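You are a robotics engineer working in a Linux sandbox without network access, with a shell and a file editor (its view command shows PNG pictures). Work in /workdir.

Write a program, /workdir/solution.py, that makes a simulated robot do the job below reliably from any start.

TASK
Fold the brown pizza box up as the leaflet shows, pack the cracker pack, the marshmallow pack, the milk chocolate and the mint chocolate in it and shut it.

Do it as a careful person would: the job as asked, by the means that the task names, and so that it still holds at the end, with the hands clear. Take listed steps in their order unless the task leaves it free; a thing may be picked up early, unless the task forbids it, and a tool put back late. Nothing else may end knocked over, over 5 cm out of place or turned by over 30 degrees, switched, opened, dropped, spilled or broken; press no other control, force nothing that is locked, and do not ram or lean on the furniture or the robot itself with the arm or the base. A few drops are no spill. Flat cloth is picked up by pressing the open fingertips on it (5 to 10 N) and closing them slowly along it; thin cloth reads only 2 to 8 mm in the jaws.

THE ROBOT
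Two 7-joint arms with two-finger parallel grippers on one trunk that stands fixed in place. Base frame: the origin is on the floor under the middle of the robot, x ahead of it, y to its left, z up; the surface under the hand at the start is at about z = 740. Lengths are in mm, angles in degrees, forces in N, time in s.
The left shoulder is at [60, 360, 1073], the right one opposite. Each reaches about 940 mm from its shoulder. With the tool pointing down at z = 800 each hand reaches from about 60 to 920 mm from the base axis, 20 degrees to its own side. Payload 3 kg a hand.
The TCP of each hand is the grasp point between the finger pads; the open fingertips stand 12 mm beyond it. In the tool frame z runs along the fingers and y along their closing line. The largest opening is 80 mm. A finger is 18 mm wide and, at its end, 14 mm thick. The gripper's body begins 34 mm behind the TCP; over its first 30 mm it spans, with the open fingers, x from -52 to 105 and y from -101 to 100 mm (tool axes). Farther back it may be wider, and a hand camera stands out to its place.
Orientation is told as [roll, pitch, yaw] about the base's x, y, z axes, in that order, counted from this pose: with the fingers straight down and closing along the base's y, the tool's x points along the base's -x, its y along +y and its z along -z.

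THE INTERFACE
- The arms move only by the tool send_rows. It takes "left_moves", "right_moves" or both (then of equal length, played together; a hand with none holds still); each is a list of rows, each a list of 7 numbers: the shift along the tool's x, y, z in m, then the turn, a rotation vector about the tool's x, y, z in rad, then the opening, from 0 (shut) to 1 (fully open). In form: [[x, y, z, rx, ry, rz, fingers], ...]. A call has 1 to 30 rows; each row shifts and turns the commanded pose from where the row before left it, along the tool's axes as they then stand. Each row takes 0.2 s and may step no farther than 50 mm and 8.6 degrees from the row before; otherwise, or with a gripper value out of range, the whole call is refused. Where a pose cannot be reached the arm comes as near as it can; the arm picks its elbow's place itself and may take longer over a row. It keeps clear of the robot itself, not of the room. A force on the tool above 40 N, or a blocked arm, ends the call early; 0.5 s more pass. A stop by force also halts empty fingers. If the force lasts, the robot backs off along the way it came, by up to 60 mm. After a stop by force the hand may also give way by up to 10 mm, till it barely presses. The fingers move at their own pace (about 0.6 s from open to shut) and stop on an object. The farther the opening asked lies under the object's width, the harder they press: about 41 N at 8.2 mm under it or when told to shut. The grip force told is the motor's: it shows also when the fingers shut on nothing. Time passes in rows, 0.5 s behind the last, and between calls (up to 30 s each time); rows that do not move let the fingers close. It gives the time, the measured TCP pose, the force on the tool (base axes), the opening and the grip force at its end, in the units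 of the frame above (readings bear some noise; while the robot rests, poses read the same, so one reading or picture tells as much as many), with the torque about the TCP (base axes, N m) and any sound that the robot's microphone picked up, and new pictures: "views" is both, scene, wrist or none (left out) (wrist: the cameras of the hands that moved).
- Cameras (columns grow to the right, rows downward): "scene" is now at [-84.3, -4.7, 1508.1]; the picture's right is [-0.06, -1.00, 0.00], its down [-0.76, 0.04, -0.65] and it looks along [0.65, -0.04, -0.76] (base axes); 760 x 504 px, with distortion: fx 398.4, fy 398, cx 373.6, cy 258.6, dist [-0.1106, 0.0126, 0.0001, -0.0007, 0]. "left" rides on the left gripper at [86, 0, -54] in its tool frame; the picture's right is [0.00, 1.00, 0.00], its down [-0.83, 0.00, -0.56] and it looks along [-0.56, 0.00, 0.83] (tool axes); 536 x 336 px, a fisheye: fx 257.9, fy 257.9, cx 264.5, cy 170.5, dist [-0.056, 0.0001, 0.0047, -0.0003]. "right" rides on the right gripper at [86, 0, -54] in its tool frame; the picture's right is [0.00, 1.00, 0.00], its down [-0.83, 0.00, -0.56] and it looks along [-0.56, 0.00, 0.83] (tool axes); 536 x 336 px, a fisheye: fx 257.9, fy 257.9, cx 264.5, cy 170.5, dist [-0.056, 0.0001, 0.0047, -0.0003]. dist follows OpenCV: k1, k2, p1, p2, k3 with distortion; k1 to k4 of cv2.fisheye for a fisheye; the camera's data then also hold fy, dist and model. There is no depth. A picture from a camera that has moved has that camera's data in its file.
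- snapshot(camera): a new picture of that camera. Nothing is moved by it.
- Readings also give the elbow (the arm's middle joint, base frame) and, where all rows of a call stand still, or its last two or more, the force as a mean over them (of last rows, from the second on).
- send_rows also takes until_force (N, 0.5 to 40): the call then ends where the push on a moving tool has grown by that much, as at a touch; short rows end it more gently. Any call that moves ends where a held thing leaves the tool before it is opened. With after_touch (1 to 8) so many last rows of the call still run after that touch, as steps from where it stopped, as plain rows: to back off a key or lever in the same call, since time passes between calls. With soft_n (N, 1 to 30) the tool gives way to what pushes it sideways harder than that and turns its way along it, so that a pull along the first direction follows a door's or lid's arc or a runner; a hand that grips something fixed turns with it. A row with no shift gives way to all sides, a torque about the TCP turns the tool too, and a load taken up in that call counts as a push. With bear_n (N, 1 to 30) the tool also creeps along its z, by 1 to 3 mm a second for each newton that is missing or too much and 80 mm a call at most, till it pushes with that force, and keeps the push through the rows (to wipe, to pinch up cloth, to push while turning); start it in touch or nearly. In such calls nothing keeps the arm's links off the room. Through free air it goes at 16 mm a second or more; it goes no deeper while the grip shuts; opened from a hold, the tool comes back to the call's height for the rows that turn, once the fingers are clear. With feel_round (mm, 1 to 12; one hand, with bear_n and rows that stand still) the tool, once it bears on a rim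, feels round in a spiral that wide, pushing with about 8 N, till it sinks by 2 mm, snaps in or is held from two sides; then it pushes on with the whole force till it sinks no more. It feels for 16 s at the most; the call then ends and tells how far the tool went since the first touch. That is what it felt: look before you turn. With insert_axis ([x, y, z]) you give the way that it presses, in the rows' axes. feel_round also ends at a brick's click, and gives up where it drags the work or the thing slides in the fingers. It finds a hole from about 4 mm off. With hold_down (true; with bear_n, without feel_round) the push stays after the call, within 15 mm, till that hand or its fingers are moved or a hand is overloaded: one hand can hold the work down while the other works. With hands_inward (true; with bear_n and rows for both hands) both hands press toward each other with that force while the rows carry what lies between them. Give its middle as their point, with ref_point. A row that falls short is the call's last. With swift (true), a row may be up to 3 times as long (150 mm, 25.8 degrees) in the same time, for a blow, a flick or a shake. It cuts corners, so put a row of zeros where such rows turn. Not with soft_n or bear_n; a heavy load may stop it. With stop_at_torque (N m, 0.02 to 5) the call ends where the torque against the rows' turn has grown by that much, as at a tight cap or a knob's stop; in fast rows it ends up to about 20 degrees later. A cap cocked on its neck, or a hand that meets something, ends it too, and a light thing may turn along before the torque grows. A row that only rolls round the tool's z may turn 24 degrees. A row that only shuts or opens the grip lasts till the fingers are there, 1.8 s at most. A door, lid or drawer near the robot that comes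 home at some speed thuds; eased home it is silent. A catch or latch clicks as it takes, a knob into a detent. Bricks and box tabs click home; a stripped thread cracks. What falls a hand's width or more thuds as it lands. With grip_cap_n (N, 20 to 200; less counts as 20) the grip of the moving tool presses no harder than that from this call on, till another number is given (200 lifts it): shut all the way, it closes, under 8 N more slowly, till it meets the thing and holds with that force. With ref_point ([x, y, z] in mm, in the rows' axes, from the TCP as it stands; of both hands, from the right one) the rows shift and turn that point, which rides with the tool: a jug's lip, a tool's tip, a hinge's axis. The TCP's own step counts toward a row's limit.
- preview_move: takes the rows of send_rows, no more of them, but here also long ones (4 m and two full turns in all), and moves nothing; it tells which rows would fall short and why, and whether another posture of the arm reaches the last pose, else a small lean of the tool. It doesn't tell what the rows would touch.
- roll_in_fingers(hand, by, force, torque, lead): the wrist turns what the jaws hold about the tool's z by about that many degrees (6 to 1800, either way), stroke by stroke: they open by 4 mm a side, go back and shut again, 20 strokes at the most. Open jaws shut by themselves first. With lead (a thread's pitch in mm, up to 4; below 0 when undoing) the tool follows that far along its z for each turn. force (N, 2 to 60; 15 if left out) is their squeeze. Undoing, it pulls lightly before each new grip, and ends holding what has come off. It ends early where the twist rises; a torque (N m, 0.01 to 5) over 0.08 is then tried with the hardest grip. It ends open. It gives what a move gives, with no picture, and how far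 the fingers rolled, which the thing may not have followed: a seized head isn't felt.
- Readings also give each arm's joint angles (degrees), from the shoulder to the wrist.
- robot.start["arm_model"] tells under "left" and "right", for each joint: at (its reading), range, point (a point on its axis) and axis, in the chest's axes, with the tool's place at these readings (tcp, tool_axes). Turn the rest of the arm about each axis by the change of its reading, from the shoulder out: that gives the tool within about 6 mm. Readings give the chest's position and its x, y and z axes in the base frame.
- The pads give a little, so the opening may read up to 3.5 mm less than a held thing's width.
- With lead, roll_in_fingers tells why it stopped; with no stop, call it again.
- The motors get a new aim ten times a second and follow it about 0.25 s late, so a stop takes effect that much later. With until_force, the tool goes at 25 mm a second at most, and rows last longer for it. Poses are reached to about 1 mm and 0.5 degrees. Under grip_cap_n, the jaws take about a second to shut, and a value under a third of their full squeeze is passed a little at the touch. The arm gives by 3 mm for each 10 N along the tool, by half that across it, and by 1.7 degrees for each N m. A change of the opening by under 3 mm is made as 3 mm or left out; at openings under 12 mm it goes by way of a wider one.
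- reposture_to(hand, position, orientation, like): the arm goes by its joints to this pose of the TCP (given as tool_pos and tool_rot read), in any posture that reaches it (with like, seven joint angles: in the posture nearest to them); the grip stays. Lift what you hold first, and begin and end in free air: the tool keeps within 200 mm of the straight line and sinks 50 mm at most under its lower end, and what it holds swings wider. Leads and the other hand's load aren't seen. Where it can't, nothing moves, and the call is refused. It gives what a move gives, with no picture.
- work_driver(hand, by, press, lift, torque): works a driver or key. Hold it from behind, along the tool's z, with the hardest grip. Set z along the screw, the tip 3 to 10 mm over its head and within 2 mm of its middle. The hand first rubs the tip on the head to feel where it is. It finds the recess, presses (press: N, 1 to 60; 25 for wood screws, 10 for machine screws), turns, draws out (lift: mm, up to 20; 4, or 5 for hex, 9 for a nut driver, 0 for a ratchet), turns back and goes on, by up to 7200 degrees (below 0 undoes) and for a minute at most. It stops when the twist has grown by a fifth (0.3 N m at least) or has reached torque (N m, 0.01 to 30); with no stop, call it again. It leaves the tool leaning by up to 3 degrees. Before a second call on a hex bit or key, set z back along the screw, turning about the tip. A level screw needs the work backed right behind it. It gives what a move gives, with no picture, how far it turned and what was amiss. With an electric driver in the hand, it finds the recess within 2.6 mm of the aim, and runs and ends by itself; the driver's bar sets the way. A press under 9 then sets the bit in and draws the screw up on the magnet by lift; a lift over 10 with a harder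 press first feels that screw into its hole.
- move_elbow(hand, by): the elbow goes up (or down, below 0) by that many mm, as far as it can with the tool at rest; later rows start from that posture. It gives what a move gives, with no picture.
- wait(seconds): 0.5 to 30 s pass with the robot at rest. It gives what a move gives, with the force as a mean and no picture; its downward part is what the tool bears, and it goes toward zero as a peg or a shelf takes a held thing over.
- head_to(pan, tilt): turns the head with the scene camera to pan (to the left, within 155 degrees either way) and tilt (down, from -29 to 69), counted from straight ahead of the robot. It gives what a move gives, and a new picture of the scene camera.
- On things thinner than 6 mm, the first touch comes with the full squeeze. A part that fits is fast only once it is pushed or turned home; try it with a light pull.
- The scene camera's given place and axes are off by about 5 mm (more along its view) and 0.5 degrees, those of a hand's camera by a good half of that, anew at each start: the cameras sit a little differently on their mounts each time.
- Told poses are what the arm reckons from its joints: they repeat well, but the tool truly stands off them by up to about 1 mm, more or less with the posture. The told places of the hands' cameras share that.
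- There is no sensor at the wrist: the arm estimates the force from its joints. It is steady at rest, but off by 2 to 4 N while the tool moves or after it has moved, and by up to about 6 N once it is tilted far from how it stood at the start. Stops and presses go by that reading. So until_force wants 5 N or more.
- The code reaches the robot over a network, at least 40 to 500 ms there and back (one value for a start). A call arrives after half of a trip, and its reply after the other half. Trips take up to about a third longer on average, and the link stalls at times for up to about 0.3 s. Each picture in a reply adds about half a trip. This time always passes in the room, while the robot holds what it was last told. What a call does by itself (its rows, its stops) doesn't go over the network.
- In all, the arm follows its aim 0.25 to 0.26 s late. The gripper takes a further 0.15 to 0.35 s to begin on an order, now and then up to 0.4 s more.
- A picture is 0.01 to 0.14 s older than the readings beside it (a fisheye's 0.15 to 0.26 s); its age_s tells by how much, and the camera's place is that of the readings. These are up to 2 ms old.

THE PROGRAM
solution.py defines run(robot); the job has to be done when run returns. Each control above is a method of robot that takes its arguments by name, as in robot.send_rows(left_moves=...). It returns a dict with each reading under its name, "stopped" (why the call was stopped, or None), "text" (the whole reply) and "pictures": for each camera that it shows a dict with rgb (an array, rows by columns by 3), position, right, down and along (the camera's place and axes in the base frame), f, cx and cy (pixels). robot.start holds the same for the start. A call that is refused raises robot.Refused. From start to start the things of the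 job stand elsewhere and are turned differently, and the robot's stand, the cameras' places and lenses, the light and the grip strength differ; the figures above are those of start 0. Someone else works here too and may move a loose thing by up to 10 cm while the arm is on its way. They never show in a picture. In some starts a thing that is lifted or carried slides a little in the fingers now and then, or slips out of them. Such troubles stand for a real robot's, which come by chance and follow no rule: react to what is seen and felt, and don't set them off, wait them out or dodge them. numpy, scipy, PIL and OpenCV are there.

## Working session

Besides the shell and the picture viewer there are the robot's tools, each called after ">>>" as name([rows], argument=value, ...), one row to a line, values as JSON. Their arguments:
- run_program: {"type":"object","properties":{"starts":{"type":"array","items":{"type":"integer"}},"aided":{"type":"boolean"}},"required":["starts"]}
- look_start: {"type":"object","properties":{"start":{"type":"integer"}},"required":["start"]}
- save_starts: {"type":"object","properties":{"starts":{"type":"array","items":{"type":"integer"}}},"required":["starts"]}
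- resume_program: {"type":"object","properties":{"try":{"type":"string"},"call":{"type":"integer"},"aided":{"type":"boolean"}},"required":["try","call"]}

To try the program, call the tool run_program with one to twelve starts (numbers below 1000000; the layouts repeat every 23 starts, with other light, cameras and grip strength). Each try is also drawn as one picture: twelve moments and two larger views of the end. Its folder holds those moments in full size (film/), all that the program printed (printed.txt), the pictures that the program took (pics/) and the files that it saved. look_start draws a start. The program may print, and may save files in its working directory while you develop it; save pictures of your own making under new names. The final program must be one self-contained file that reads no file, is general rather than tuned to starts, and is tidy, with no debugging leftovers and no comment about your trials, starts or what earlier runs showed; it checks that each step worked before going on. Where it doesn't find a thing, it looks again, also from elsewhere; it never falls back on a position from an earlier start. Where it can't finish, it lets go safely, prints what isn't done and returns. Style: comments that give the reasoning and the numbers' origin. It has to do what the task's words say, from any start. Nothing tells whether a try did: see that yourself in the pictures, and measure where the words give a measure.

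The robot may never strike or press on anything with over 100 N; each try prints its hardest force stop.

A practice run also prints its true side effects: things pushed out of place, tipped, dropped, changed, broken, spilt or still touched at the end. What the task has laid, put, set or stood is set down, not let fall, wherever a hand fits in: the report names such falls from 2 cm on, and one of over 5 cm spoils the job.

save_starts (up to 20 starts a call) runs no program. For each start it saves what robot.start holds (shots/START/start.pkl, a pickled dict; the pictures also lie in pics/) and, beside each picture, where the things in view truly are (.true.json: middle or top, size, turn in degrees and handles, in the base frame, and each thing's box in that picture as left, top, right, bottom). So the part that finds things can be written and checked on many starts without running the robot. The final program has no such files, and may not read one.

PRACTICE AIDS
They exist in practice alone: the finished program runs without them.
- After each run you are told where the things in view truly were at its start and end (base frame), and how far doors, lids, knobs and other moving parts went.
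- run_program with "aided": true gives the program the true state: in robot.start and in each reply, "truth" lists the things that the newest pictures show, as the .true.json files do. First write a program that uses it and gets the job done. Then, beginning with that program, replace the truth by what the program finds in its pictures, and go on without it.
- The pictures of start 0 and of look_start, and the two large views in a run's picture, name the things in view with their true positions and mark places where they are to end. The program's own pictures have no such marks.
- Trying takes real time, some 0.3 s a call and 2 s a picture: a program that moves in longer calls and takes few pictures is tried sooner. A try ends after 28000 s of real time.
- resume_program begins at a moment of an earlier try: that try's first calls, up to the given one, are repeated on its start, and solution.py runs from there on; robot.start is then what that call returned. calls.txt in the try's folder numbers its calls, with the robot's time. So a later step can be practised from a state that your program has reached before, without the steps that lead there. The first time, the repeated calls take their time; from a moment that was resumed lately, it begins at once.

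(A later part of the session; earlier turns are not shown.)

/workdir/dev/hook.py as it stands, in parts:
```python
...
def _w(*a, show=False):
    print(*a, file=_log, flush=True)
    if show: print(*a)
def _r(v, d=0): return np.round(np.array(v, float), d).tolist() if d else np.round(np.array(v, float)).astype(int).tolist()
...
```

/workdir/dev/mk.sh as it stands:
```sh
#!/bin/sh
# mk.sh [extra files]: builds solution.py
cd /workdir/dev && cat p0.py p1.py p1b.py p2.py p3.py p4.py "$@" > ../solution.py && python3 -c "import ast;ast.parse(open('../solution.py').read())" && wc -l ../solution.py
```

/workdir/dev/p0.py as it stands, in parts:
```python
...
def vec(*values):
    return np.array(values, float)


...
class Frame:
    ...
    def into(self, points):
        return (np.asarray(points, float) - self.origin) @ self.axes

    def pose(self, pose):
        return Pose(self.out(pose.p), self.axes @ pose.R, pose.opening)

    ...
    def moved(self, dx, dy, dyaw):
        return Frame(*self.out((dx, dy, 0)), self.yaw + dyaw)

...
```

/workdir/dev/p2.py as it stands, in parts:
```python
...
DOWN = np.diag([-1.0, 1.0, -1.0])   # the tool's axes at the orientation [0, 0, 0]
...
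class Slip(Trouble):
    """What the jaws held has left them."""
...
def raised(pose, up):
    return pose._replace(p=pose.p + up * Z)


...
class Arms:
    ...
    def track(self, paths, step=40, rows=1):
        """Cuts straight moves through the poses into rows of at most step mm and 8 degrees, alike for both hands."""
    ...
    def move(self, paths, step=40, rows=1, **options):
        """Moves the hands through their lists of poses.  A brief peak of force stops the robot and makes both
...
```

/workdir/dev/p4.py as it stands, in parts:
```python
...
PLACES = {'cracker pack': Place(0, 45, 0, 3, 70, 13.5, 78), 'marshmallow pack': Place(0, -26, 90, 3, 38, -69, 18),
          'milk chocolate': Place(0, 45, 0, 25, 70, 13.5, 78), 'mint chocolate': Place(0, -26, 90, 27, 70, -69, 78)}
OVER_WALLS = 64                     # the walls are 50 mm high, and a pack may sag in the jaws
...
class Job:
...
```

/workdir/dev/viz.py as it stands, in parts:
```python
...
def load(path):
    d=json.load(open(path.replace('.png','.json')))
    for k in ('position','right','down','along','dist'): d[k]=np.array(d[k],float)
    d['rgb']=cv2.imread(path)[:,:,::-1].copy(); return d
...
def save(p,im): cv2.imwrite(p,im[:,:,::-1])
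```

```bash
cd /workdir && for r in 061_start105 057_start68; do echo == $r; awk '/>> fold_wings/,/>> rims_stand/' runs/$r/log.txt | sed -e 's/ est .*//' | cut -c1-130 | sed -n '/L20R20/,/rims_stand/p' | head -24; done; echo; for f in runs/05[5-9]*/log.txt runs/06*/log.txt; do awk -v f=$f '/>> fold_wings/{w=1} /push_over/{if(w)n++} w&&n==2&&/^[0-9]+ t/{print f, $0; exit}' $f | cut -c6-120; done | awk '{print $1,$4,$10,$11,$12,$15,$16,$17,$18,$19,$20}' | sed 's/.log.txt//' | column -t | head -60
```

```text
== 061_start105
187 t375 L20R20 | [-104, 229, 47] F[-14, 2, 7] o0.0 | [104, 230, 48] F[12, 0, 12] o0.0 
188 t377 L6R6 | [-116, 227, 35] F[0, 1, 0] o0.0 | [116, 227, 36] F[-2, -1, 2] o0.0 
189 t378 L3R3 | [-123, 227, 39] F[1, 1, -1] o0.0 | [123, 227, 40] F[-2, 0, 0] o0.0 
190 t379 L2R2 | [-129, 228, 35] F[1, 1, 0] o0.0 | [128, 227, 37] F[0, -1, 2] o0.0 
191 t381 L6R6 | [-121, 227, 16] F[0, 2, 0] o0.0 | [120, 227, 17] F[0, 0, 1] o0.0 
192 t383 L3R3 | [-120, 227, 21] F[-2, 0, -1] o0.0 | [119, 227, 23] F[1, 0, 1] o0.0 
        >> push_over left
193 t389 L30 | [-61, 227, 28] F[-6, 0, 1] o0.0 | [120, 227, 23] F[4, -1, 3] o0.0 
194 t391 L3 | [-58, 227, 24] F[-6, 0, 2] o0.0 | [120, 227, 23] F[4, -1, 3] o0.0 
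195 t394 wait  | [-58, 227, 24] F[-5, 0, 2] o0.0 | [120, 227, 23] F[4, -1, 3] o0.0 
196 t397 L9 | [-84, 227, 42] F[0, 1, -2] o0.0 | [118, 227, 23] F[1, 0, 0] o0.0 
197 t399 L7 | [-86, 227, 15] F[-2, 0, 1] o0.0 | [119, 227, 23] F[2, -1, 0] o0.0 
        >> push_over right
198 t406 R30 | [-87, 227, 16] F[-4, 0, 1] o0.0 | [60, 228, 30] F[4, 0, 0] o0.0 
199 t407 R3 | [-87, 227, 16] F[-4, 0, 2] o0.0 | [57, 228, 26] F[5, 2, 2] o0.0 
200 t410 wait  | [-87, 227, 16] F[-4, 0, 1] o0.0 | [57, 227, 25] F[5, 2, 2] o0.0 
201 t413 R9 | [-85, 227, 15] F[0, 0, 0] o0.0 | [83, 227, 43] F[-1, 0, 0] o0.0 
202 t415 R7 | [-85, 227, 15] F[-1, 0, 0] o0.0 | [85, 228, 17] F[1, 1, 0] o0.0 
203 t417 L8R8 | [-128, 227, 25] F[3, 0, -2] o0.0 | [128, 227, 25] F[-2, 0, 1] o0.0 
204 t419 L2R2 | [-128, 227, 102] F[0, 0, -1] o0.0 | [128, 227, 103] F[1, -1, 1] o0.0 
      >> rims_stand
== 057_start68
208 t497 L20R20 | [-103, 230, 48] F[-8, 5, 7] o0.0 | [103, 229, 48] F[11, -2, 7] o0.0 
209 t500 L6R6 | [-115, 227, 37] F[1, -1, 0] o0.0 | [116, 227, 36] F[0, -2, -1] o0.0 
210 t501 L3R3 | [-123, 228, 40] F[1, 1, 0] o0.0 | [123, 228, 40] F[-1, -1, -2] o0.0 
211 t503 L2R2 | [-128, 227, 37] F[3, 1, 2] o0.0 | [128, 227, 36] F[-1, -3, -1] o0.0 
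212 t505 L6R6 | [-121, 228, 17] F[1, 0, 1] o0.0 | [121, 228, 17] F[-1, -2, 0] o0.0 
213 t507 L3R3 | [-119, 227, 23] F[-2, 0, -1] o0.0 | [119, 228, 22] F[3, -1, -1] o0.0 
        >> push_over left
214 t514 L30 | [-60, 228, 31] F[-3, -1, 4] o0.0 | [121, 228, 23] F[6, -2, 1] o0.0 
215 t515 L3 | [-57, 228, 26] F[-3, 1, 4] o0.0 | [120, 228, 23] F[5, -2, 1] o0.0 
216 t520 wait  | [-57, 228, 26] F[-2, 1, 4] o0.0 | [120, 228, 23] F[5, -2, 1] o0.0 
217 t522 L9 | [-84, 228, 44] F[1, 1, 0] o0.0 | [118, 228, 22] F[-1, -1, -1] o0.0 
218 t525 L7 | [-84, 227, 17] F[0, 0, 0] o0.0 | [119, 228, 22] F[0, -1, -1] o0.0 
        >> push_over right
      MOVED brown pizza box [495, -100, 741] [498, -84, 749] since 218 tilt 6
219 t532 R30 | [-94, 231, 19] F[-19, 0, 6] o0.0 | [72, 230, 30] F[24, -1, 3] o0.0 
      MOVED brown pizza box [498, -84, 749] [496, -73, 748] since 219 tilt 5
220 t534 R3 | [-87, 229, 21] F[-7, 0, 7] o0.0 | [61, 228, 24] F[10, -1, -1] o0.0 
221 t538 wait  | [-87, 229, 21] F[-7, 0, 7] o0.0 | [61, 228, 24] F[10, -1, -1] o0.0 
222 t540 R9 | [-84, 228, 19] F[-1, 2, 3] o0.0 | [83, 228, 45] F[2, 0, -2] o0.0 
223 t543 R7 | [-85, 228, 19] F[-2, 0, 4] o0.0 | [84, 228, 17] F[1, -1, 2] o0.0 
224 t546 L8R8 | [-128, 228, 26] F[0, 2, 1] o0.0 | [128, 227, 25] F[2, -2, -1] o0.0 
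225 t547 L2R2 | [-128, 227, 104] F[1, 1, 1] o0.0 | [128, 227, 103] F[-1, -2, -2] o0.0 
      >> rims_stand
bash: column: command not found
```

```bash
cd /workdir && python3 - <<'EOF'
import glob,re
for f in sorted(glob.glob('runs/05[5-9]*/log.txt')+glob.glob('runs/06*/log.txt')):
    L=open(f).read().split('\n')
    try: i=next(k for k,l in enumerate(L) if '>> fold_wings' in l)
    except StopIteration: continue
    idx=[k for k in range(i,len(L)) if '>> push_over' in L[k]][:2]
    if len(idx)<2: continue
    k=idx[1]
    prev=[l for l in L[:k] if re.match(r'\d+ t',l)][-1]
    nxt=[l for l in L[k:] if re.match(r'\d+ t',l)][0]
    g=lambda l: re.findall(r'\[(-?\d+), (-?\d+), (-?\d+)\]',l)
    p,n=g(prev),g(nxt)
    w=[l for l in L[k:] if '-> left wing' in l or '-> right wing' in l][:2]
    print(f[5:-8].replace('_start','_'), 'L',p[0][0],p[0][2],'F',p[1][0],'R',p[2][0],p[2][2],'F',p[3][0],p[3][2],'| after F',n[1][0],n[3][0],'|',*[x.split()[-1] for x in w], end='\n')
EOF
```

```text
055_1 L -84 16 F -3 R 120 21 F 4 -3 | after F -3 5 | 86 89
055_11 L -85 16 F -1 R 119 22 F 2 0 | after F -3 6 | 86 90
055_14 L -85 15 F -2 R 119 21 F 0 -2 | after F -6 5 | 87 88
055_21 L -86 18 F -4 R 118 24 F 3 1 | after F -4 3 | 87 88
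057_48 L -87 16 F -3 R 118 22 F 2 -1 | after F -3 7 | 89 90
057_49 L -85 14 F -2 R 119 21 F 0 -1 | after F -5 5 | 88 91
057_53 L -85 18 F 0 R 120 22 F 1 1 | after F -6 4 | 85 86
057_55 L -86 18 F -3 R 120 22 F 2 0 | after F -4 4 | 87 86
057_62 L -85 16 F -4 R 119 23 F 2 0 | after F -5 3 | 86 87
057_65 L -86 16 F 0 R 119 21 F -1 -1 | after F -5 4 | 83 86
057_68 L -84 17 F 0 R 119 22 F 0 -1 | after F -19 24 | 60 60
058_31 L -86 15 F 0 R 119 22 F 2 0 | after F -4 5 | 88 88
058_33 L -85 17 F -4 R 118 22 F 3 0 | after F -5 5 | 86 88
058_35 L -86 16 F -5 R 119 21 F 3 -1 | after F -6 2 | 86 88
058_36 L -86 16 F -2 R 119 21 F 2 -1 | after F -4 5 | 83 88
058_38 L -86 18 F -6 R 119 23 F 6 0 | after F -6 7 | 88 91
058_41 L -86 16 F -3 R 118 22 F 5 0 | after F -4 4 | 86 88
058_43 L -85 17 F 0 R 119 22 F 0 0 | after F -3 3 | 87 86
058_74 L -85 16 F -3 R 119 22 F 3 0 | after F -5 6 | 87 88
059_38 L -87 17 F -5 R 119 23 F 6 0 | after F -5 7 | 87 90
059_51 L -85 16 F -2 R 120 22 F 0 1 | after F -6 4 | 84 90
059_57 L -84 15 F 0 R 121 21 F 0 -2 | after F -4 5 | 87 88
059_62 L -86 17 F -1 R 119 23 F -1 -1 | after F -5 3 | 85 85
060_38 L -87 16 F -3 R 120 22 F 3 -1 | after F -4 6 | 88 91
060_51 L -85 16 F -4 R 120 21 F 4 3 | after F -5 4 | 86 90
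060_57 L -86 16 F 0 R 119 22 F -1 0 | after F -4 4 | 85 89
060_62 L -86 15 F 0 R 119 21 F 1 -2 | after F -4 3 | 87 86
061_100 L -85 16 F -2 R 119 23 F 3 1 | after F -27 29 | 94 41
061_101 L -85 15 F -3 R 119 22 F 1 2 | after F -7 2 | 86 88
061_102 L -84 36 F -8 R 120 22 F 2 0 | after F -4 3 | 85 88
061_103 L -85 15 F -3 R 118 22 F 3 0 | after F -5 4 | 86 90
061_104 L -85 16 F -2 R 118 23 F 0 1 | after F -5 4 | 86 86
061_105 L -86 15 F -2 R 119 23 F 2 0 | after F -4 4 | 88 86
061_106 L -86 16 F -4 R 119 21 F 0 0 | after F -5 7 | 88 87
061_107 L -85 16 F -1 R 119 22 F -1 1 | after F -5 1 | 87 86
```

```bash
cd /workdir && awk '/>> fold_wings/,/>> rims_stand/' runs/061_start102/log.txt | sed -e 's/ est .*//' | cut -c1-230 | sed -n '/push_over left/,/rims_stand/p' | head -16; awk '/>> roll_in/,/>> fold_wings/' runs/061_start102/log.txt | sed -e 's/ est .*//' | cut -c1-170 | awk -F'|' '{print $1 $2 substr($3,40)}' | tail -32; grep -h -A1 "feel_table" runs/061_start100/log.txt runs/061_start101/log.txt | head -0; grep -h -B2 -A3 "force on the tool" runs/061_start101/log.txt | cut -c1-150
```

```text
        >> push_over left
215 t430 L30 | [-62, 227, 29] F[-5, 1, 3] o0.0 | [122, 228, 22] F[5, 0, 2] o0.0 
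216 t432 L3 | [-59, 227, 25] F[-3, 1, 4] o0.0 | [122, 228, 22] F[5, 0, 2] o0.0 
217 t435 wait  | [-59, 227, 25] F[-3, 1, 4] o0.0 | [121, 228, 22] F[5, 0, 2] o0.0 
218 t438 L9 | [-84, 227, 42] F[1, 0, -2] o0.0 | [119, 228, 21] F[1, 0, 0] o0.0 
219 t440 L7 | [-84, 228, 36] F[-8, -13, 35] o0.0 | [120, 227, 22] F[2, 0, 0] o0.0 
        >> push_over right
220 t446 R30 | [-87, 227, 14] F[-4, -1, -1] o0.0 | [61, 228, 29] F[3, -2, 5] o0.0 
221 t448 R3 | [-87, 226, 14] F[-3, -1, 0] o0.0 | [59, 228, 25] F[2, 0, 6] o0.0 
222 t451 wait  | [-87, 226, 14] F[-3, -1, 0] o0.0 | [58, 228, 24] F[2, 1, 5] o0.0 
223 t454 R9 | [-86, 226, 15] F[-1, 0, 0] o0.0 | [84, 228, 43] F[0, 1, 0] o0.0 
224 t456 R7 | [-86, 226, 15] F[-1, 0, 0] o0.0 | [85, 228, 15] F[0, 0, 2] o0.0 
225 t458 L8R8 | [-128, 227, 24] F[2, 0, -1] o0.0 | [129, 228, 24] F[-2, 0, 2] o0.0 
226 t459 L2R2 | [-129, 227, 102] F[0, 1, 1] o0.0 | [128, 227, 102] F[-2, 0, 1] o0.0 
      >> rims_stand
169 t353 R3  [3, -68, 52] F[1, -1, 10] o44.6 
170 t355 L4  [1, -69, 40] F[1, 1, 3] o39.8 
171 t356 L4  [1, -72, 32] F[-1, 3, 4] o29.9 
172 t358 L4  [1, -74, 30] F[-1, 0, 1] o33.5 
173 t359 L4  [1, -73, 23] F[0, -1, 3] o33.7 
174 t360 L4  [1, -77, 23] F[1, 1, 1] o24.7 
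175 t362 L4  [1, -80, 23] F[0, 0, 1] o18.5 
176 t363 L4  [0, -82, 24] F[0, 0, -1] o13.5  in row 4 (left hand): the held thing left the tool; the commanded p
177 t365 L4R4  [0, -80, 22] F[1, -1, -1] o13.5 
178 t366 L4  [1, -80, 19] F[-1, 0, 12] o13.9 
179 t368 L4  [1, -80, 19] F[-1, -3, 12] o11.3 
180 t370 L4  [1, -81, 19] F[1, 1, 0] o16.6 
181 t372 L4  [1, -80, 19] F[-5, -4, 20] o20.5 
182 t373 L5  [0, -76, 22] F[1, -1, -1] o23.6 
183 t375 L4  [0, -78, 22] F[2, 0, -1] o18.5 
184 t376 L4  [0, -80, 24] F[2, 0, 0] o13.7 
185 t378 L4  [1, -80, 19] F[-1, -2, 9] o13.7 
186 t380 L4  [1, -80, 19] F[-3, -3, 10] o10.3 
187 t382 L4  [1, -80, 19] F[0, 0, 0] o16.9 
188 t384 L4  [2, -79, 17] F[-1, -1, 15] o21.1 : click, click
189 t385 L2  [0, -82, 25] F[0, 0, -2] o75.1 
190 t387 L3  [0, -65, 112] F[0, 1, -1] o79.9 
    >> look
191 t387 L1R1  [0, -65, 120] F[0, 0, -2] o79.9 
192 t390 L7R7  [-130, 40, 233] F[0, -1, 0] o79.9 
193 t391 reposture_to left  [-130, 40, 232] F[1, 0, 0] o79.9 35, 74, 116, -40, 59, -27] 
194 t392 reposture_to right  [-130, 40, 232] F[1, 0, 0] o79.9 31, 92, 133, -39, 55, -49] 
195 snapshot left
196 snapshot right
      >> locate
196 t392 ['fold_front'] box [498, -103, -88] err [-0.5, 0.1, -0.2] share [0.79] true {'right side': 89, 'right back ear': 84, 'left side': 89, 'left back ear': 87, 'front
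  >> fold_wings
      >> feel_table
98 t203 L3R3 | [-141, 25, 17] F[-2, 0, 1] o0.0 | [142, 25, 17] F[1, -1, 1] o0.0 
99 t205 L8R8 | [-142, 25, 13] F[0, -1, 3] o0.0 | [142, 26, 13] F[1, 0, 0] o10.1 stopped in row 8 (right hand): the force on the tool passed its limit 
100 t207 L4R4 | [-141, 25, 13] F[-2, -1, 2] o0.0 | [142, 25, 13] F[2, 0, 4] o0.0 
101 t208 L1R1 | [-141, 25, 13] F[-2, 0, 1] o0.0 | [142, 25, 13] F[1, -1, 1] o0.0 
102 t211 L6R6 | [-136, 25, 14] F[-8, 0, -2] o0.0 | [134, 25, 13] F[7, 1, 4] o0.0 
--
304 t698 L18 | [-1, 44, 82] F[-1, 1, -2] o54.0 | [229, -13, 300] F[-2, 0, 3] o80.1 
      MOVED cracker pack [527, -172, 809] [527, -173, 754] since 304 tilt 0
305 t702 L13 | [0, 44, 27] F[-1, 1, -1] o54.0 | [229, -13, 300] F[-1, 0, 2] o80.1 stopped in row 13 (left hand): the force on the tool changed by as m
306 t704 L3 | [0, 43, 27] F[0, 1, -1] o61.9 | [229, -13, 300] F[-1, 0, 2] o80.1 
307 t706 L4 | [0, 44, 72] F[0, 0, 0] o61.9 | [229, -13, 300] F[-1, 0, 2] o80.1 
308 t708 L1 | [0, 44, 112] F[-2, 0, 0] o80.1 | [229, -13, 300] F[-1, -1, 2] o80.1 
```

```bash
cd /workdir && grep -h -E "passed|blocked" runs/05[5-9]*/printed.txt runs/06*/printed.txt | grep -oE "\['[a-z_]+'\] stopped[^:]*: [a-z ]{12}" | sed -E 's/ in row [0-9]+//' | sort | uniq -c | sort -rn; python3 - <<'EOF'
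import glob,re,collections
# high forces at call ends, by innermost step
hi=collections.defaultdict(list)
for f in sorted(glob.glob('runs/05[7-9]*/log.txt')+glob.glob('runs/06*/log.txt')):
    cur=''
    for l in open(f):
        m=re.match(r'\s*>> (\w+)',l)
        if m: cur=m[1]
        if re.match(r'\d+ t\d+ [LRw]',l):
            F=[sum(int(x)**2 for x in g)**.5 for g in re.findall(r'F\[(-?\d+), (-?\d+), (-?\d+)\]',l)]
            if F and max(F)>29: hi[cur].append((f[5:8]+'_'+f.split('start')[1].split('/')[0],l.split()[0],round(max(F))))
for k,v in hi.items(): print(k,len(v),v[:9])
EOF
```

```text
      9 ['feel_table'] stopped (right hand): the force on
      3 ['roll_in'] stopped (left hand): the force on
      2 ['tuck_flap'] stopped (left hand): the force on
      1 ['tuck_flap'] stopped (right hand): the force on
      1 ['push_over'] stopped (right hand): the force on
      1 ['push_over'] stopped (left hand): the force on
      1 ['feel_table'] stopped (left hand): the force on
push_over 3 [('061_100', '219', 29), ('061_100', '220', 30), ('061_102', '219', 38)]
```

```bash
cd /workdir && ls -d runs/05[3-9]* runs/06* | wc -l; for f in runs/05[3-9]*/log.txt runs/06*/log.txt; do grep -B2 -E "!! lay_(in|aside) Slip" $f | grep -E "^[0-9]+ t|MOVED" | sed -E 's/\| \[[-0-9, ]+\] F\[[-0-9, ]+\] o(80|79)[.0-9]* //' | cut -c1-110 | sed "s|^|${f:5:12} |"; done
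```

```text
52
055_start1/l 53 t110 L4 | [-327, 114, 56] F[0, 0, -1] o44.2 stopped in row 4 (left hand): the held thing left the tool; the
055_start21/ 472 t728 L6 | [-231, 156, 82] F[1, 0, 1] o21.7 stopped in row 6 (left hand): the held thing left the tool; the
056_start44/       MOVED cracker pack [922, -176, 781] [869, -40, 751] since 37 tilt 0
056_start44/ 38 t68 R20 | [-277, -30, 51] F[0, 2, -2] o47.7 stopped in row 11 (right hand): the held thing left the tool; t
057_start48/ 336 t747 L6 | [-230, 163, 81] F[0, 0, -3] o24.8 stopped in row 6 (left hand): the held thing left the tool; th
057_start48/       MOVED mint chocolate [672, 250, 812] [576, 126, 748] since 366 tilt 0
057_start48/ 367 t808 L17 | [-179, 117, 80] F[1, 0, -2] o10.7 stopped in row 8 (left hand): the held thing left the tool; t
058_start33/       MOVED cracker pack [823, 70, 756] [819, 116, 751] since 36 tilt 0
058_start33/ 37 t74 L7 | [-430, 156, 31] F[0, -1, 1] o31.9 stopped in row 5 (left hand): the held thing left the tool; the 
058_start43/       MOVED milk chocolate [564, 137, 812] [556, 115, 748] since 314 tilt 0
058_start43/ 315 t651 L10 | [-158, 95, 81] F[1, 0, 0] o24.2 stopped in row 3 (left hand): the held thing left the tool; the
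059_start57/       MOVED mint chocolate [775, -96, 779] [746, -68, 748] since 21 tilt 0
059_start57/ 22 t54 R22 | [-156, -160, 50] F[-1, 1, 0] o21.6 stopped in row 6 (right hand): the held thing left the tool; t
059_start62/ 288 t579 L6 | [-354, 377, 84] F[-2, 1, 1] o45.9 stopped in row 6 (left hand): the held thing left the tool; th
061_start104       MOVED milk chocolate [651, 184, 811] [573, 55, 748] since 358 tilt 0
061_start104 359 t714 L21 | [-113, 116, 82] F[-2, 0, 2] o17.6 stopped in row 12 (left hand): the held thing left the tool; 
061_start104       MOVED mint chocolate [559, 151, 813] [521, 89, 748] since 407 tilt 0
061_start104 408 t793 L11 | [-131, 54, 82] F[-1, 0, 0] o4.4 stopped in row 5 (left hand): the held thing left the tool; the
```

```bash
cd /workdir && cat > dev/x5.py <<'EOF'
# practice: each pack is dropped once on its way into the box, near or over the wall
_lay, _dropped = Job.lay_in, {}
def _drop_once(self, name, grasp):
    if name in _dropped: return _lay(self, name, grasp)
    rng = np.random.default_rng(int(abs(self.robot.start['left_tool_pos'][0] * 10)) + len(_dropped))
    x = _dropped[name] = rng.choice([-110, -95, -80, -65, -50, -30, 0])
    place, held = PLACES[name], grasp.pose._replace(opening=0)
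    goal = raised(self.box.moved(place.x, place.y, place.yaw).pose(held._replace(R=DOWN)), OVER_WALLS)
    self.arms.move({'left': [self.arms.aim['left']._replace(p=vec(*self.arms.aim['left'].p[:2], goal.p[2]))]}, 12)
    way = self.arms.track({'left': [goal]}, 4)['left']
    at = next((p for p in way if self.box.into(p.p)[0] >= x), way[-1])
    self.arms.move({'left': [at]}, 25)
    self.arms.carrying = None
    print('DROP', name, _r(self.box.into(at.p)[:2]), end='; ')
    _w('   !! DROP', name, _r(self.box.into(at.p)[:2]))
    self.arms.move({'left': [at._replace(opening=min(80, grasp.width + 12))]}, rows=4)
    raise Slip('practice')
Job.lay_in = _drop_once
EOF
dev/mk.sh hook.py x5.py
```

```text
1882 ../solution.py
```

>>> run_program(starts=[105,107,102,108], aided=true)

```text
start 105: the program ran to its end; ended at 734 s after 387 calls; force stops 1, the hardest at 40 N; side effects: smores milk bar was dropped, not set down; milk chocolate was let fall 5 cm into its place; picture: runs/062_start105/film.png
truly, at the start (base frame, mm): brown pizza box middle [542.0, -115.0, 741.0], turned -142.0 degrees; cracker pack middle [821.0, -51.0, 751.0], turned -45.0 degrees; brown pizza box inside top [543.0, -116.0, 743.0], turned -142.0 degrees; marshmallow pack middle [721.0, 11.0, 752.0], turned -46.0 degrees; milk chocolate middle [679.0, 158.0, 748.0], turned -72.0 degrees; mint chocolate middle [565.0, 131.0, 748.0], turned -14.0 degrees; brown pizza box back wall middle [609.0, -200.0, 741.0], turned to -0.0 degrees (shut 90.0, open 0.0); brown pizza box right back ear middle [528.0, -263.0, 741.0], turned to 0.0 degrees (shut 90.0, open 0.0); brown pizza box lid middle [673.0, -280.0, 741.0], turned to 0.0 degrees (shut 90.0, open 0.0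); brown pizza box right lid wing middle [602.0, -341.0, 741.0], turned to 0.0 degrees (shut 90.0, open 0.0); brown pizza box right side middle [461.0, -179.0, 741.0], turned to 0.0 degrees (shut 90.0, open 0.0); brown pizza box left back ear middle [690.0, -135.0, 741.0], turned to 0.0 degrees (shut 90.0, open 0.0); brown pizza box left lid wing middle [748.0, -225.0, 741.0], turned to 0.0 degrees (shut 90.0, open 0.0); brown pizza box left side middle [623.0, -51.0, 741.0], turned to 0.0 degrees (shut 90.0, open 0.0); brown pizza box lid flap middle [734.0, -358.0, 741.0], turned to 0.0 degrees (shut 90.0, open 0.0); brown pizza box front wall middle [475.0, -30.0, 741.0], turned to -0.0 degrees (shut 90.0, open 0.0)
truly, at the end (base frame, mm): brown pizza box middle [443.0, -75.0, 741.0], turned -90.0 degrees; cracker pack middle [487.0, -73.0, 754.0], turned 90.0 degrees; brown pizza box inside top [445.0, -75.0, 743.0], turned -90.0 degrees; marshmallow pack middle [419.0, -76.0, 755.0], turned 1.0 degrees; milk chocolate middle [550.0, -30.0, 758.0], turned -88.0 degrees; mint chocolate middle [565.0, 131.0, 748.0], turned -14.0 degrees; brown pizza box right side middle [444.0, -154.0, 766.0], turned to 89.2 degrees (shut 90.0, open 0.0); brown pizza box right back ear middle [527.0, -127.0, 766.0], turned to 83.9 degrees (shut 90.0, open 0.0); brown pizza box right lid wing middle [658.0, -149.0, 760.0], turned to 89.7 degrees (shut 90.0, open 0.0); brown pizza box wall top middle [362.0, -75.0, 790.0], turned to 88.5 degrees (shut 90.0, open 0.0); brown pizza box inner wall middle [366.0, -75.0, 766.0], turned to 90.6 degrees (shut 90.0, open 0.0); brown pizza box front wall middle [359.0, -75.0, 766.0], turned to 89.4 degrees (shut 90.0, open 0.0); brown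 pizza box back wall middle [552.0, -75.0, 741.0], turned to -0.0 degrees (shut 90.0, open 0.0)
truly, parts that move: brown pizza box back wall turns from 90 (shut) to 0 (open) degrees: -0 at the start, -1.2 to 2.3 on the way, -0 at the end; brown pizza box right back ear turns from 90 (shut) to 0 (open) degrees: 0 at the start, -6.8 to 148.5 on the way, 83.9 at the end; brown pizza box lid turns from 90 (shut) to 0 (open) degrees: 0 at the start, -0.6 to 2.2 on the way, 0 at the end; brown pizza box right lid wing turns from 90 (shut) to 0 (open) degrees: 0 at the start, 0 to 155.6 on the way, 89.7 at the end; brown pizza box right side turns from 90 (shut) to 0 (open) degrees: 0 at the start, 0 to 139.4 on the way, 89.2 at the end; brown pizza box left back ear turns from 90 (shut) to 0 (open) degrees: 0 at the start, -7.9 to 148.3 on the way, 87.9 at the end; brown pizza box left lid wing turns from 90 (shut) to 0 (open) degrees: 0 at the start, 0 to 154.3 on the way, 88.8 at the end; brown pizza box left side turns from 90 (shut) to 0 (open) degrees: 0 at the start, 0 to 139.9 on the way, 89.2 at the end
survey 13 t20; 54 ['carry'] stopped in row 6 (right hand): the force on the tool passed 
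set_out 65 t115; fold_sides 97 t197; fold_ears 131 t268; 163 ['roll_in'] stopped in row 4 (left hand): the held thing left the tool; 
fold_front 176 t359; fold_wings 209 t430; fold_flap 246 t500; DROP cracker pack [-107, 157]; The cracker pack slipped out.
305 ['move_pack'] stopped in row 5 (left hand): the held thing left the tool; 
The marshmallow pack slipped out.
DROP milk chocolate [-50, 86]; The milk chocolate slipped out.
Letting go, since there is no way to take the milk chocolate.
Letting go, since there is no way to take the milk chocolate.
Letting go, since there is no way to take the milk chocolate.
Letting go, since there is no way to take the milk chocolate.
Letting go, since there is no way to take the milk chocolate.
Letting go, since there is no way to take the milk chocolate.
Letting go, since there is no way to take the milk chocolate.
pack 384 t727; Stopped at packing: it did not work in 8 goes.  Not done: packing, shutting the lid.
let_go 386 t730;

start 107: the program ran to its end; ended at 1094 s after 642 calls; force stops 14, the hardest at 44 N; side effects: none; picture: runs/062_start107/film.png
truly, at the start (base frame, mm): brown pizza box middle [518.0, -94.0, 741.0], turned -110.0 degrees; cracker pack middle [852.0, 61.0, 751.0], turned 169.0 degrees; brown pizza box inside top [520.0, -95.0, 743.0], turned -110.0 degrees; marshmallow pack middle [705.0, 227.0, 752.0], turned -7.0 degrees; milk chocolate middle [610.0, 123.0, 748.0], turned -18.0 degrees; mint chocolate middle [694.0, 71.0, 748.0], turned 69.0 degrees; brown pizza box right back ear middle [584.0, -228.0, 741.0], turned to 0.0 degrees (shut 90.0, open 0.0); brown pizza box right lid wing middle [688.0, -255.0, 741.0], turned to 0.0 degrees (shut 90.0, open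 0.0); brown pizza box back wall middle [620.0, -131.0, 741.0], turned to -0.0 degrees (shut 90.0, open 0.0); brown pizza box lid middle [717.0, -167.0, 741.0], turned to 0.0 degrees (shut 90.0, open 0.0); brown pizza box right side middle [483.0, -191.0, 741.0], turned to 0.0 degrees (shut 90.0, open 0.0); brown pizza box lid flap middle [809.0, -200.0, 741.0], turned to 0.0 degrees (shut 90.0, open 0.0); brown pizza box left front ear middle [450.0, 40.0, 741.0], turned to -0.0 degrees (shut 90.0, open 0.0); brown pizza box left lid wing middle [751.0, -80.0, 741.0], turned to 0.0 degrees (shut 90.0, open 0.0); brown pizza box left side middle [553.0, 3.0, 741.0], turned to 0.0 degrees (shut 90.0, open 0.0); brown pizza box left back ear middle [654.0, -35.0, 741.0], turned to 0.0 degrees (shut 90.0, open 0.0)
truly, at the end (base frame, mm): brown pizza box middle [467.0, -123.0, 741.0], turned -89.0 degrees; cracker pack middle [513.0, -123.0, 754.0], turned 90.0 degrees; brown pizza box inside top [468.0, -123.0, 743.0], turned -89.0 degrees; marshmallow pack middle [505.0, -29.0, 766.0], turned 3.0 degrees; milk chocolate middle [610.0, 123.0, 748.0], turned -18.0 degrees; mint chocolate middle [706.0, 125.0, 748.0], turned 69.0 degrees; brown pizza box right side middle [468.0, -203.0, 766.0], turned to 89.1 degrees (shut 90.0, open 0.0); brown pizza box right back ear middle [551.0, -175.0, 766.0], turned to 83.5 degrees (shut 90.0, open 0.0); brown pizza box wall top middle [386.0, -124.0, 790.0], turned to 88.3 degrees (shut 90.0, open 0.0); brown pizza box inner wall middle [389.0, -124.0, 766.0], turned to 90.9 degrees (shut 90.0, open 0.0); brown pizza box front wall middle [382.0, -124.0, 766.0], turned to 89.4 degrees (shut 90.0, open 0.0); brown pizza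 box right lid wing middle [682.0, -196.0, 760.0], turned to 87.6 degrees (shut 90.0, open 0.0); brown pizza box back wall middle [575.0, -122.0, 741.0], turned to 0.0 degrees (shut 90.0, open 0.0); brown pizza box left back ear middle [548.0, -71.0, 765.0], turned to 87.2 degrees (shut 90.0, open 0.0); brown pizza box left side middle [466.0, -45.0, 766.0], turned to 91.6 degrees (shut 90.0, open 0.0)
truly, parts that move: brown pizza box right back ear turns from 90 (shut) to 0 (open) degrees: 0 at the start, -6 to 147.7 on the way, 83.5 at the end; brown pizza box right lid wing turns from 90 (shut) to 0 (open) degrees: 0 at the start, 0 to 152.2 on the way, 87.6 at the end; brown pizza box back wall turns from 90 (shut) to 0 (open) degrees: -0 at the start, -1.3 to 2.7 on the way, 0 at the end; brown pizza box lid turns from 90 (shut) to 0 (open) degrees: 0 at the start, -0.7 to 2.3 on the way, -0 at the end; brown pizza box right side turns from 90 (shut) to 0 (open) degrees: 0 at the start, 0 to 138.6 on the way, 89.1 at the end; brown pizza box lid flap turns from 90 (shut) to 0 (open) degrees: 0 at the start, 0 to 91.2 on the way, 49.5 at the end; brown pizza box left front ear turns from 90 (shut) to 0 (open) degrees: -0 at the start, -6.7 to 147.6 on the way, 89.6 at the end; brown pizza box left lid wing turns from 90 (shut) to 0 (open) degrees: 0 at the start, 0 to 150.5 on the way, 86.3 at the end
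survey 13 t20; set_out 64 t107; fold_sides 98 t190; fold_ears 132 t263; 164 ['roll_in'] stopped in row 4 (left hand): the held thing left the tool; 
fold_front 177 t356; fold_wings 213 t432; fold_flap 252 t505; DROP cracker pack [-94, 118]; The cracker pack slipped out.
DROP marshmallow pack [-78, 36]; The marshmallow pack slipped out.
Letting go, since there is no way to take the marshmallow pack.
363 ['pick'] stopped in row 4 (left hand): the force on the tool passed i
Letting go, since the marshmallow pack could not be taken.
425 ['pick'] stopped in row 4 (left hand): the force on the tool passed i
Letting go, since the marshmallow pack could not be taken.
487 ['pick'] stopped in row 4 (left hand): the force on the tool passed i
488 ['pick'] stopped in row 8 (left hand): the force on the tool passed i
489 ['pick'] stopped in row 8 (left hand): the force on the tool passed i
Letting go, since stopped in row 8 (left hand): the force on the tool passed its limit at 40 N (the readings are from after the stop); the commanded pose is now the measured one.
549 ['pick'] stopped in row 4 (left hand): the force on the tool passed i
Letting go, since the marshmallow pack could not be taken.
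597 ['pick'] stopped in row 4 (left hand): the force on the tool passed i
Letting go, since the marshmallow pack could not be taken.
631 ['pick'] stopped in row 4 (left hand): the force on the tool passed i
632 ['pick'] stopped in row 8 (left hand): the force on the tool passed i
633 ['pick'] stopped in row 8 (left hand): the force on the tool passed i
Letting go, since stopped in row 8 (left hand): the force on the tool passed its limit at 40 N (the readings are from after the stop); the commanded pose is now the measured one.
pack 639 t1088; Stopped at packing: it did not work in 8 goes.  Not done: packing, shutting the lid.
let_go 641 t1091;

start 102: the program ran to its end; ended at 618 s after 338 calls; force stops 1, the hardest at 40 N; side effects: cracker pack was let fall 4 cm into its place; picture: runs/062_start102/film.png
truly, at the start (base frame, mm): brown pizza box middle [507.0, -164.0, 741.0], turned -113.0 degrees; cracker pack middle [822.0, 71.0, 751.0], turned 51.0 degrees; brown pizza box inside top [509.0, -164.0, 743.0], turned -113.0 degrees; marshmallow pack middle [701.0, 135.0, 752.0], turned -178.0 degrees; milk chocolate middle [547.0, 24.0, 748.0], turned -66.0 degrees; mint chocolate middle [528.0, 121.0, 748.0], turned -133.0 degrees; brown pizza box back wall middle [607.0, -206.0, 741.0], turned to -0.0 degrees (shut 90.0, open 0.0); brown pizza box right side middle [467.0, -259.0, 741.0], turned to 0.0 degrees (shut 90.0, open 0.0); brown pizza box right back ear middle [566.0, -300.0, 741.0], turned to 0.0 degrees (shut 90.0, open 0.0); brown pizza box left side middle [547.0, -68.0, 741.0], turned to -0.0 degrees (shut 90.0, open 0.0); brown pizza box left back ear middle [646.0, -110.0, 741.0], turned to 0.0 degrees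 (shut 90.0, open 0.0); brown pizza box lid middle [702.0, -245.0, 741.0], turned to 0.0 degrees (shut 90.0, open 0.0); brown pizza box front wall middle [407.0, -122.0, 741.0], turned to -0.0 degrees (shut 90.0, open 0.0); brown pizza box right lid wing middle [668.0, -332.0, 741.0], turned to 0.0 degrees (shut 90.0, open 0.0); brown pizza box right front ear middle [366.0, -216.0, 741.0], turned to -0.0 degrees (shut 90.0, open 0.0); brown pizza box wall top middle [382.0, -111.0, 741.0], turned to -0.0 degrees (shut 90.0, open 0.0)
truly, at the end (base frame, mm): brown pizza box middle [458.0, -111.0, 741.0], turned -97.0 degrees; cracker pack middle [574.0, -50.0, 770.0], turned -93.0 degrees; brown pizza box inside top [460.0, -111.0, 743.0], turned -97.0 degrees; marshmallow pack middle [701.0, 135.0, 752.0], turned -178.0 degrees; milk chocolate middle [598.0, 179.0, 748.0], turned -66.0 degrees; mint chocolate middle [528.0, 121.0, 748.0], turned -133.0 degrees; brown pizza box right side middle [449.0, -189.0, 766.0], turned to 89.1 degrees (shut 90.0, open 0.0); brown pizza box right back ear middle [535.0, -173.0, 766.0], turned to 82.8 degrees (shut 90.0, open 0.0); brown pizza box right lid wing middle [662.0, -211.0, 760.0], turned to 87.7 degrees (shut 90.0, open 0.0); brown pizza box wall top middle [378.0, -101.0, 790.0], turned to 87.2 degrees (shut 90.0, open 0.0); brown pizza box inner wall middle [382.0, -101.0, 766.0], turned to 91.9 degrees (shut 90.0, open 0.0); brown pizza box front wall middle [375.0, -101.0, 766.0], turned to 89.4 degrees (shut 90.0, open 0.0); brown pizza box back wall middle [566.0, -124.0, 741.0], turned to 0.0 degrees (shut 90.0, open 0.0); brown pizza box left back ear middle [548.0, -68.0, 766.0], turned to 82.0 degrees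 (shut 90.0, open 0.0); brown pizza box lid middle [668.0, -136.0, 741.0], turned to -0.0 degrees (shut 90.0, open 0.0)
truly, parts that move: brown pizza box back wall turns from 90 (shut) to 0 (open) degrees: -0 at the start, -1.6 to 3.2 on the way, 0 at the end; brown pizza box right side turns from 90 (shut) to 0 (open) degrees: 0 at the start, 0 to 139.9 on the way, 89.1 at the end; brown pizza box right back ear turns from 90 (shut) to 0 (open) degrees: 0 at the start, -8 to 148.2 on the way, 82.8 at the end; brown pizza box left side turns from 90 (shut) to 0 (open) degrees: -0 at the start, -0 to 140 on the way, 89 at the end; brown pizza box left back ear turns from 90 (shut) to 0 (open) degrees: 0 at the start, -8.2 to 148 on the way, 82 at the end; brown pizza box lid turns from 90 (shut) to 0 (open) degrees: 0 at the start, -1.2 to 2 on the way, -0 at the end; brown pizza box front wall turns from 90 (shut) to 0 (open) degrees: -0 at the start, -0 to 91.4 on the way, 89.4 at the end; brown pizza box right lid wing turns from 90 (shut) to 0 (open) degrees: 0 at the start, 0 to 153.4 on the way, 87.7 at the end
survey 13 t19; 52 ['feel_table'] stopped in row 9 (right hand): the force on the tool passed 
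set_out 65 t112; fold_sides 97 t191; fold_ears 131 t260; 163 ['roll_in'] stopped in row 4 (left hand): the held thing left the tool; 
fold_front 176 t350; fold_wings 213 t422; fold_flap 249 t489; DROP cracker pack [-64, 105]; The cracker pack slipped out.
Letting go, since there is no way to take the cracker pack.
Letting go, since there is no way to take the cracker pack.
Letting go, since there is no way to take the cracker pack.
Letting go, since there is no way to take the cracker pack.
Letting go, since there is no way to take the cracker pack.
Letting go, since there is no way to take the cracker pack.
Letting go, since there is no way to take the cracker pack.
pack 335 t612; Stopped at packing: it did not work in 8 goes.  Not done: packing, shutting the lid.
let_go 337 t615;

start 108: the program ran to its end; ended at 1069 s after 616 calls; force stops 0; side effects: none; picture: runs/062_start108/film.png
truly, at the start (base frame, mm): brown pizza box middle [544.0, -37.0, 741.0], turned -138.0 degrees; cracker pack middle [735.0, 48.0, 751.0], turned -152.0 degrees; brown pizza box inside top [545.0, -39.0, 743.0], turned -138.0 degrees; marshmallow pack middle [882.0, 154.0, 752.0], turned 81.0 degrees; milk chocolate middle [528.0, 164.0, 748.0], turned 49.0 degrees; mint chocolate middle [675.0, 189.0, 748.0], turned 170.0 degrees; brown pizza box right lid wing middle [620.0, -258.0, 741.0], turned to 0.0 degrees (shut 90.0, open 0.0); brown pizza box right back ear middle [541.0, -186.0, 741.0], turned to 0.0 degrees (shut 90.0, open 0.0); brown pizza box lid middle [687.0, -193.0, 741.0], turned to 0.0 degrees (shut 90.0, open 0.0); brown pizza box back wall middle [617.0, -117.0, 741.0], turned to -0.0 degrees (shut 90.0, open 0.0); brown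 pizza box inner wall middle [435.0, 83.0, 741.0], turned to -0.0 degrees (shut 90.0, open 0.0); brown pizza box left front ear middle [546.0, 113.0, 741.0], turned to -0.0 degrees (shut 90.0, open 0.0); brown pizza box right side middle [468.0, -107.0, 741.0], turned to 0.0 degrees (shut 90.0, open 0.0); brown pizza box wall top middle [453.0, 63.0, 741.0], turned to -0.0 degrees (shut 90.0, open 0.0); brown pizza box lid flap middle [753.0, -266.0, 741.0], turned to 0.0 degrees (shut 90.0, open 0.0); brown pizza box left lid wing middle [758.0, -133.0, 741.0], turned to 0.0 degrees (shut 90.0, open 0.0)
truly, at the end (base frame, mm): brown pizza box middle [623.0, -48.0, 741.0], turned -118.0 degrees; cracker pack middle [710.0, -70.0, 770.0], turned 80.0 degrees; brown pizza box inside top [625.0, -49.0, 743.0], turned -118.0 degrees; marshmallow pack middle [806.0, 253.0, 752.0], turned 82.0 degrees; milk chocolate middle [587.0, 188.0, 748.0], turned 48.0 degrees; mint chocolate middle [675.0, 189.0, 748.0], turned 170.0 degrees; brown pizza box right side middle [586.0, -118.0, 766.0], turned to 88.8 degrees (shut 90.0, open 0.0); brown pizza box right back ear middle [680.0, -140.0, 766.0], turned to 63.0 degrees (shut 90.0, open 0.0)
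truly, parts that move: brown pizza box right lid wing turns from 90 (shut) to 0 (open) degrees: 0 at the start, 0 to 153.9 on the way, 88 at the end; brown pizza box right back ear turns from 90 (shut) to 0 (open) degrees: 0 at the start, -8.9 to 147.5 on the way, 63 at the end; brown pizza box lid turns from 90 (shut) to 0 (open) degrees: 0 at the start, -1.1 to 2.3 on the way, -0 at the end; brown pizza box back wall turns from 90 (shut) to 0 (open) degrees: -0 at the start, -1.2 to 2.5 on the way, 0 at the end; brown pizza box inner wall turns from 90 (shut) to 0 (open) degrees: -0 at the start, -0 to 109.7 on the way, 95.8 at the end; brown pizza box left front ear turns from 90 (shut) to 0 (open) degrees: -0 at the start, -6.7 to 147.7 on the way, 89.8 at the end; brown pizza box right side turns from 90 (shut) to 0 (open) degrees: 0 at the start, 0 to 140.4 on the way, 88.8 at the end; brown pizza box wall top turns from 90 (shut) to 0 (open) degrees: -0 at the start, -0 to 98.6 on the way, 83.3 at the end
survey 13 t19; set_out 79 t129; fold_sides 110 t206; fold_ears 144 t274; 171 ['roll_in'] stopped in row 4 (left hand): the held thing left the tool; 
184 ['roll_in'] stopped in row 4 (left hand): the held thing left the tool; 
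192 ['roll_in'] stopped in row 4 (left hand): the held thing left the tool; 
fold_front 212 t403; fold_wings 248 t475; fold_flap 285 t543; DROP cracker pack [-28, 78]; The cracker pack slipped out.
Letting go, since there is no way to take the cracker pack.
Letting go, since there is no way to take the cracker pack.
Letting go, since there is no way to take the cracker pack.
Letting go, since there is no way to take the cracker pack.
Letting go, since there is no way to take the cracker pack.
Letting go, since the cracker pack could not be taken.
Letting go, since the cracker pack could not be taken.
pack 613 t1063; Stopped at packing: it did not work in 8 goes.  Not done: packing, shutting the lid.
let_go 615 t1066;
```

```bash
cd /workdir && python3 - <<'EOF'
import glob, pickle, numpy as np
from PIL import Image
ims=[]
for s in (105,107,102,108):
    L=pickle.load(open(f'runs/062_start{s}/looks.pkl','rb'))
    l=L[-1] if s!=108 else [x for x in L if x['step'][0]=='pack'][1]
    ims.append(np.asarray(l['pics'][-1][1]['rgb']))
    print(s, {k:{a:b for a,b in t.items() if a not in('name','at','box')} for k,t in l['truth'].items() if 'pack' in k or 'choc' in k and 'milk' in k})
Image.fromarray(np.vstack([np.hstack(ims[:2]),np.hstack(ims[2:])])).save('/tmp/a.png')
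EOF
```

```text
105 {'cracker pack': {'centre': [487.0, -73.0, 754.0], 'size': [105.0, 55.0, 22.0], 'yaw': 90.0, 'tilt': 0, 'foot_top_z': [743.0, 765.0]}, 'marshmallow pack': {'centre': [419.0, -76.0, 755.0], 'size': [75.0, 52.0, 24.0], 'yaw': 1.0, 'tilt': 0, 'foot_top_z': [743.0, 767.0]}, 'milk chocolate': {'centre': [550.0, -30.0, 758.0], 'size': [70.0, 30.0, 16.0], 'yaw': -88.0, 'tilt': 90, 'foot_top_z': [743.0, 773.0]}}
107 {'cracker pack': {'centre': [513.0, -123.0, 754.0], 'size': [105.0, 55.0, 22.0], 'yaw': 90.0, 'tilt': 0, 'foot_top_z': [743.0, 765.0]}, 'marshmallow pack': {'centre': [505.0, -29.0, 766.0], 'size': [75.0, 52.0, 24.0], 'yaw': 3.0, 'tilt': 90, 'foot_top_z': [740.0, 792.0]}, 'milk chocolate': {'centre': [610.0, 123.0, 748.0], 'size': [70.0, 30.0, 16.0], 'yaw': -18.0, 'tilt': 0, 'foot_top_z': [740.0, 756.0]}}
102 {'cracker pack': {'centre': [574.0, -50.0, 770.0], 'size': [105.0, 55.0, 22.0], 'yaw': -93.0, 'tilt': 90, 'foot_top_z': [743.0, 798.0]}, 'marshmallow pack': {'centre': [701.0, 135.0, 752.0], 'size': [75.0, 52.0, 24.0], 'yaw': -178.0, 'tilt': 0, 'foot_top_z': [740.0, 764.0]}, 'milk chocolate': {'centre': [598.0, 179.0, 748.0], 'size': [70.0, 30.0, 16.0], 'yaw': -66.0, 'tilt': 0, 'foot_top_z': [740.0, 756.0]}}Traceback (most recent call last):
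  File "<stdin>", line 6, in <module>
IndexError: list index out of range
```

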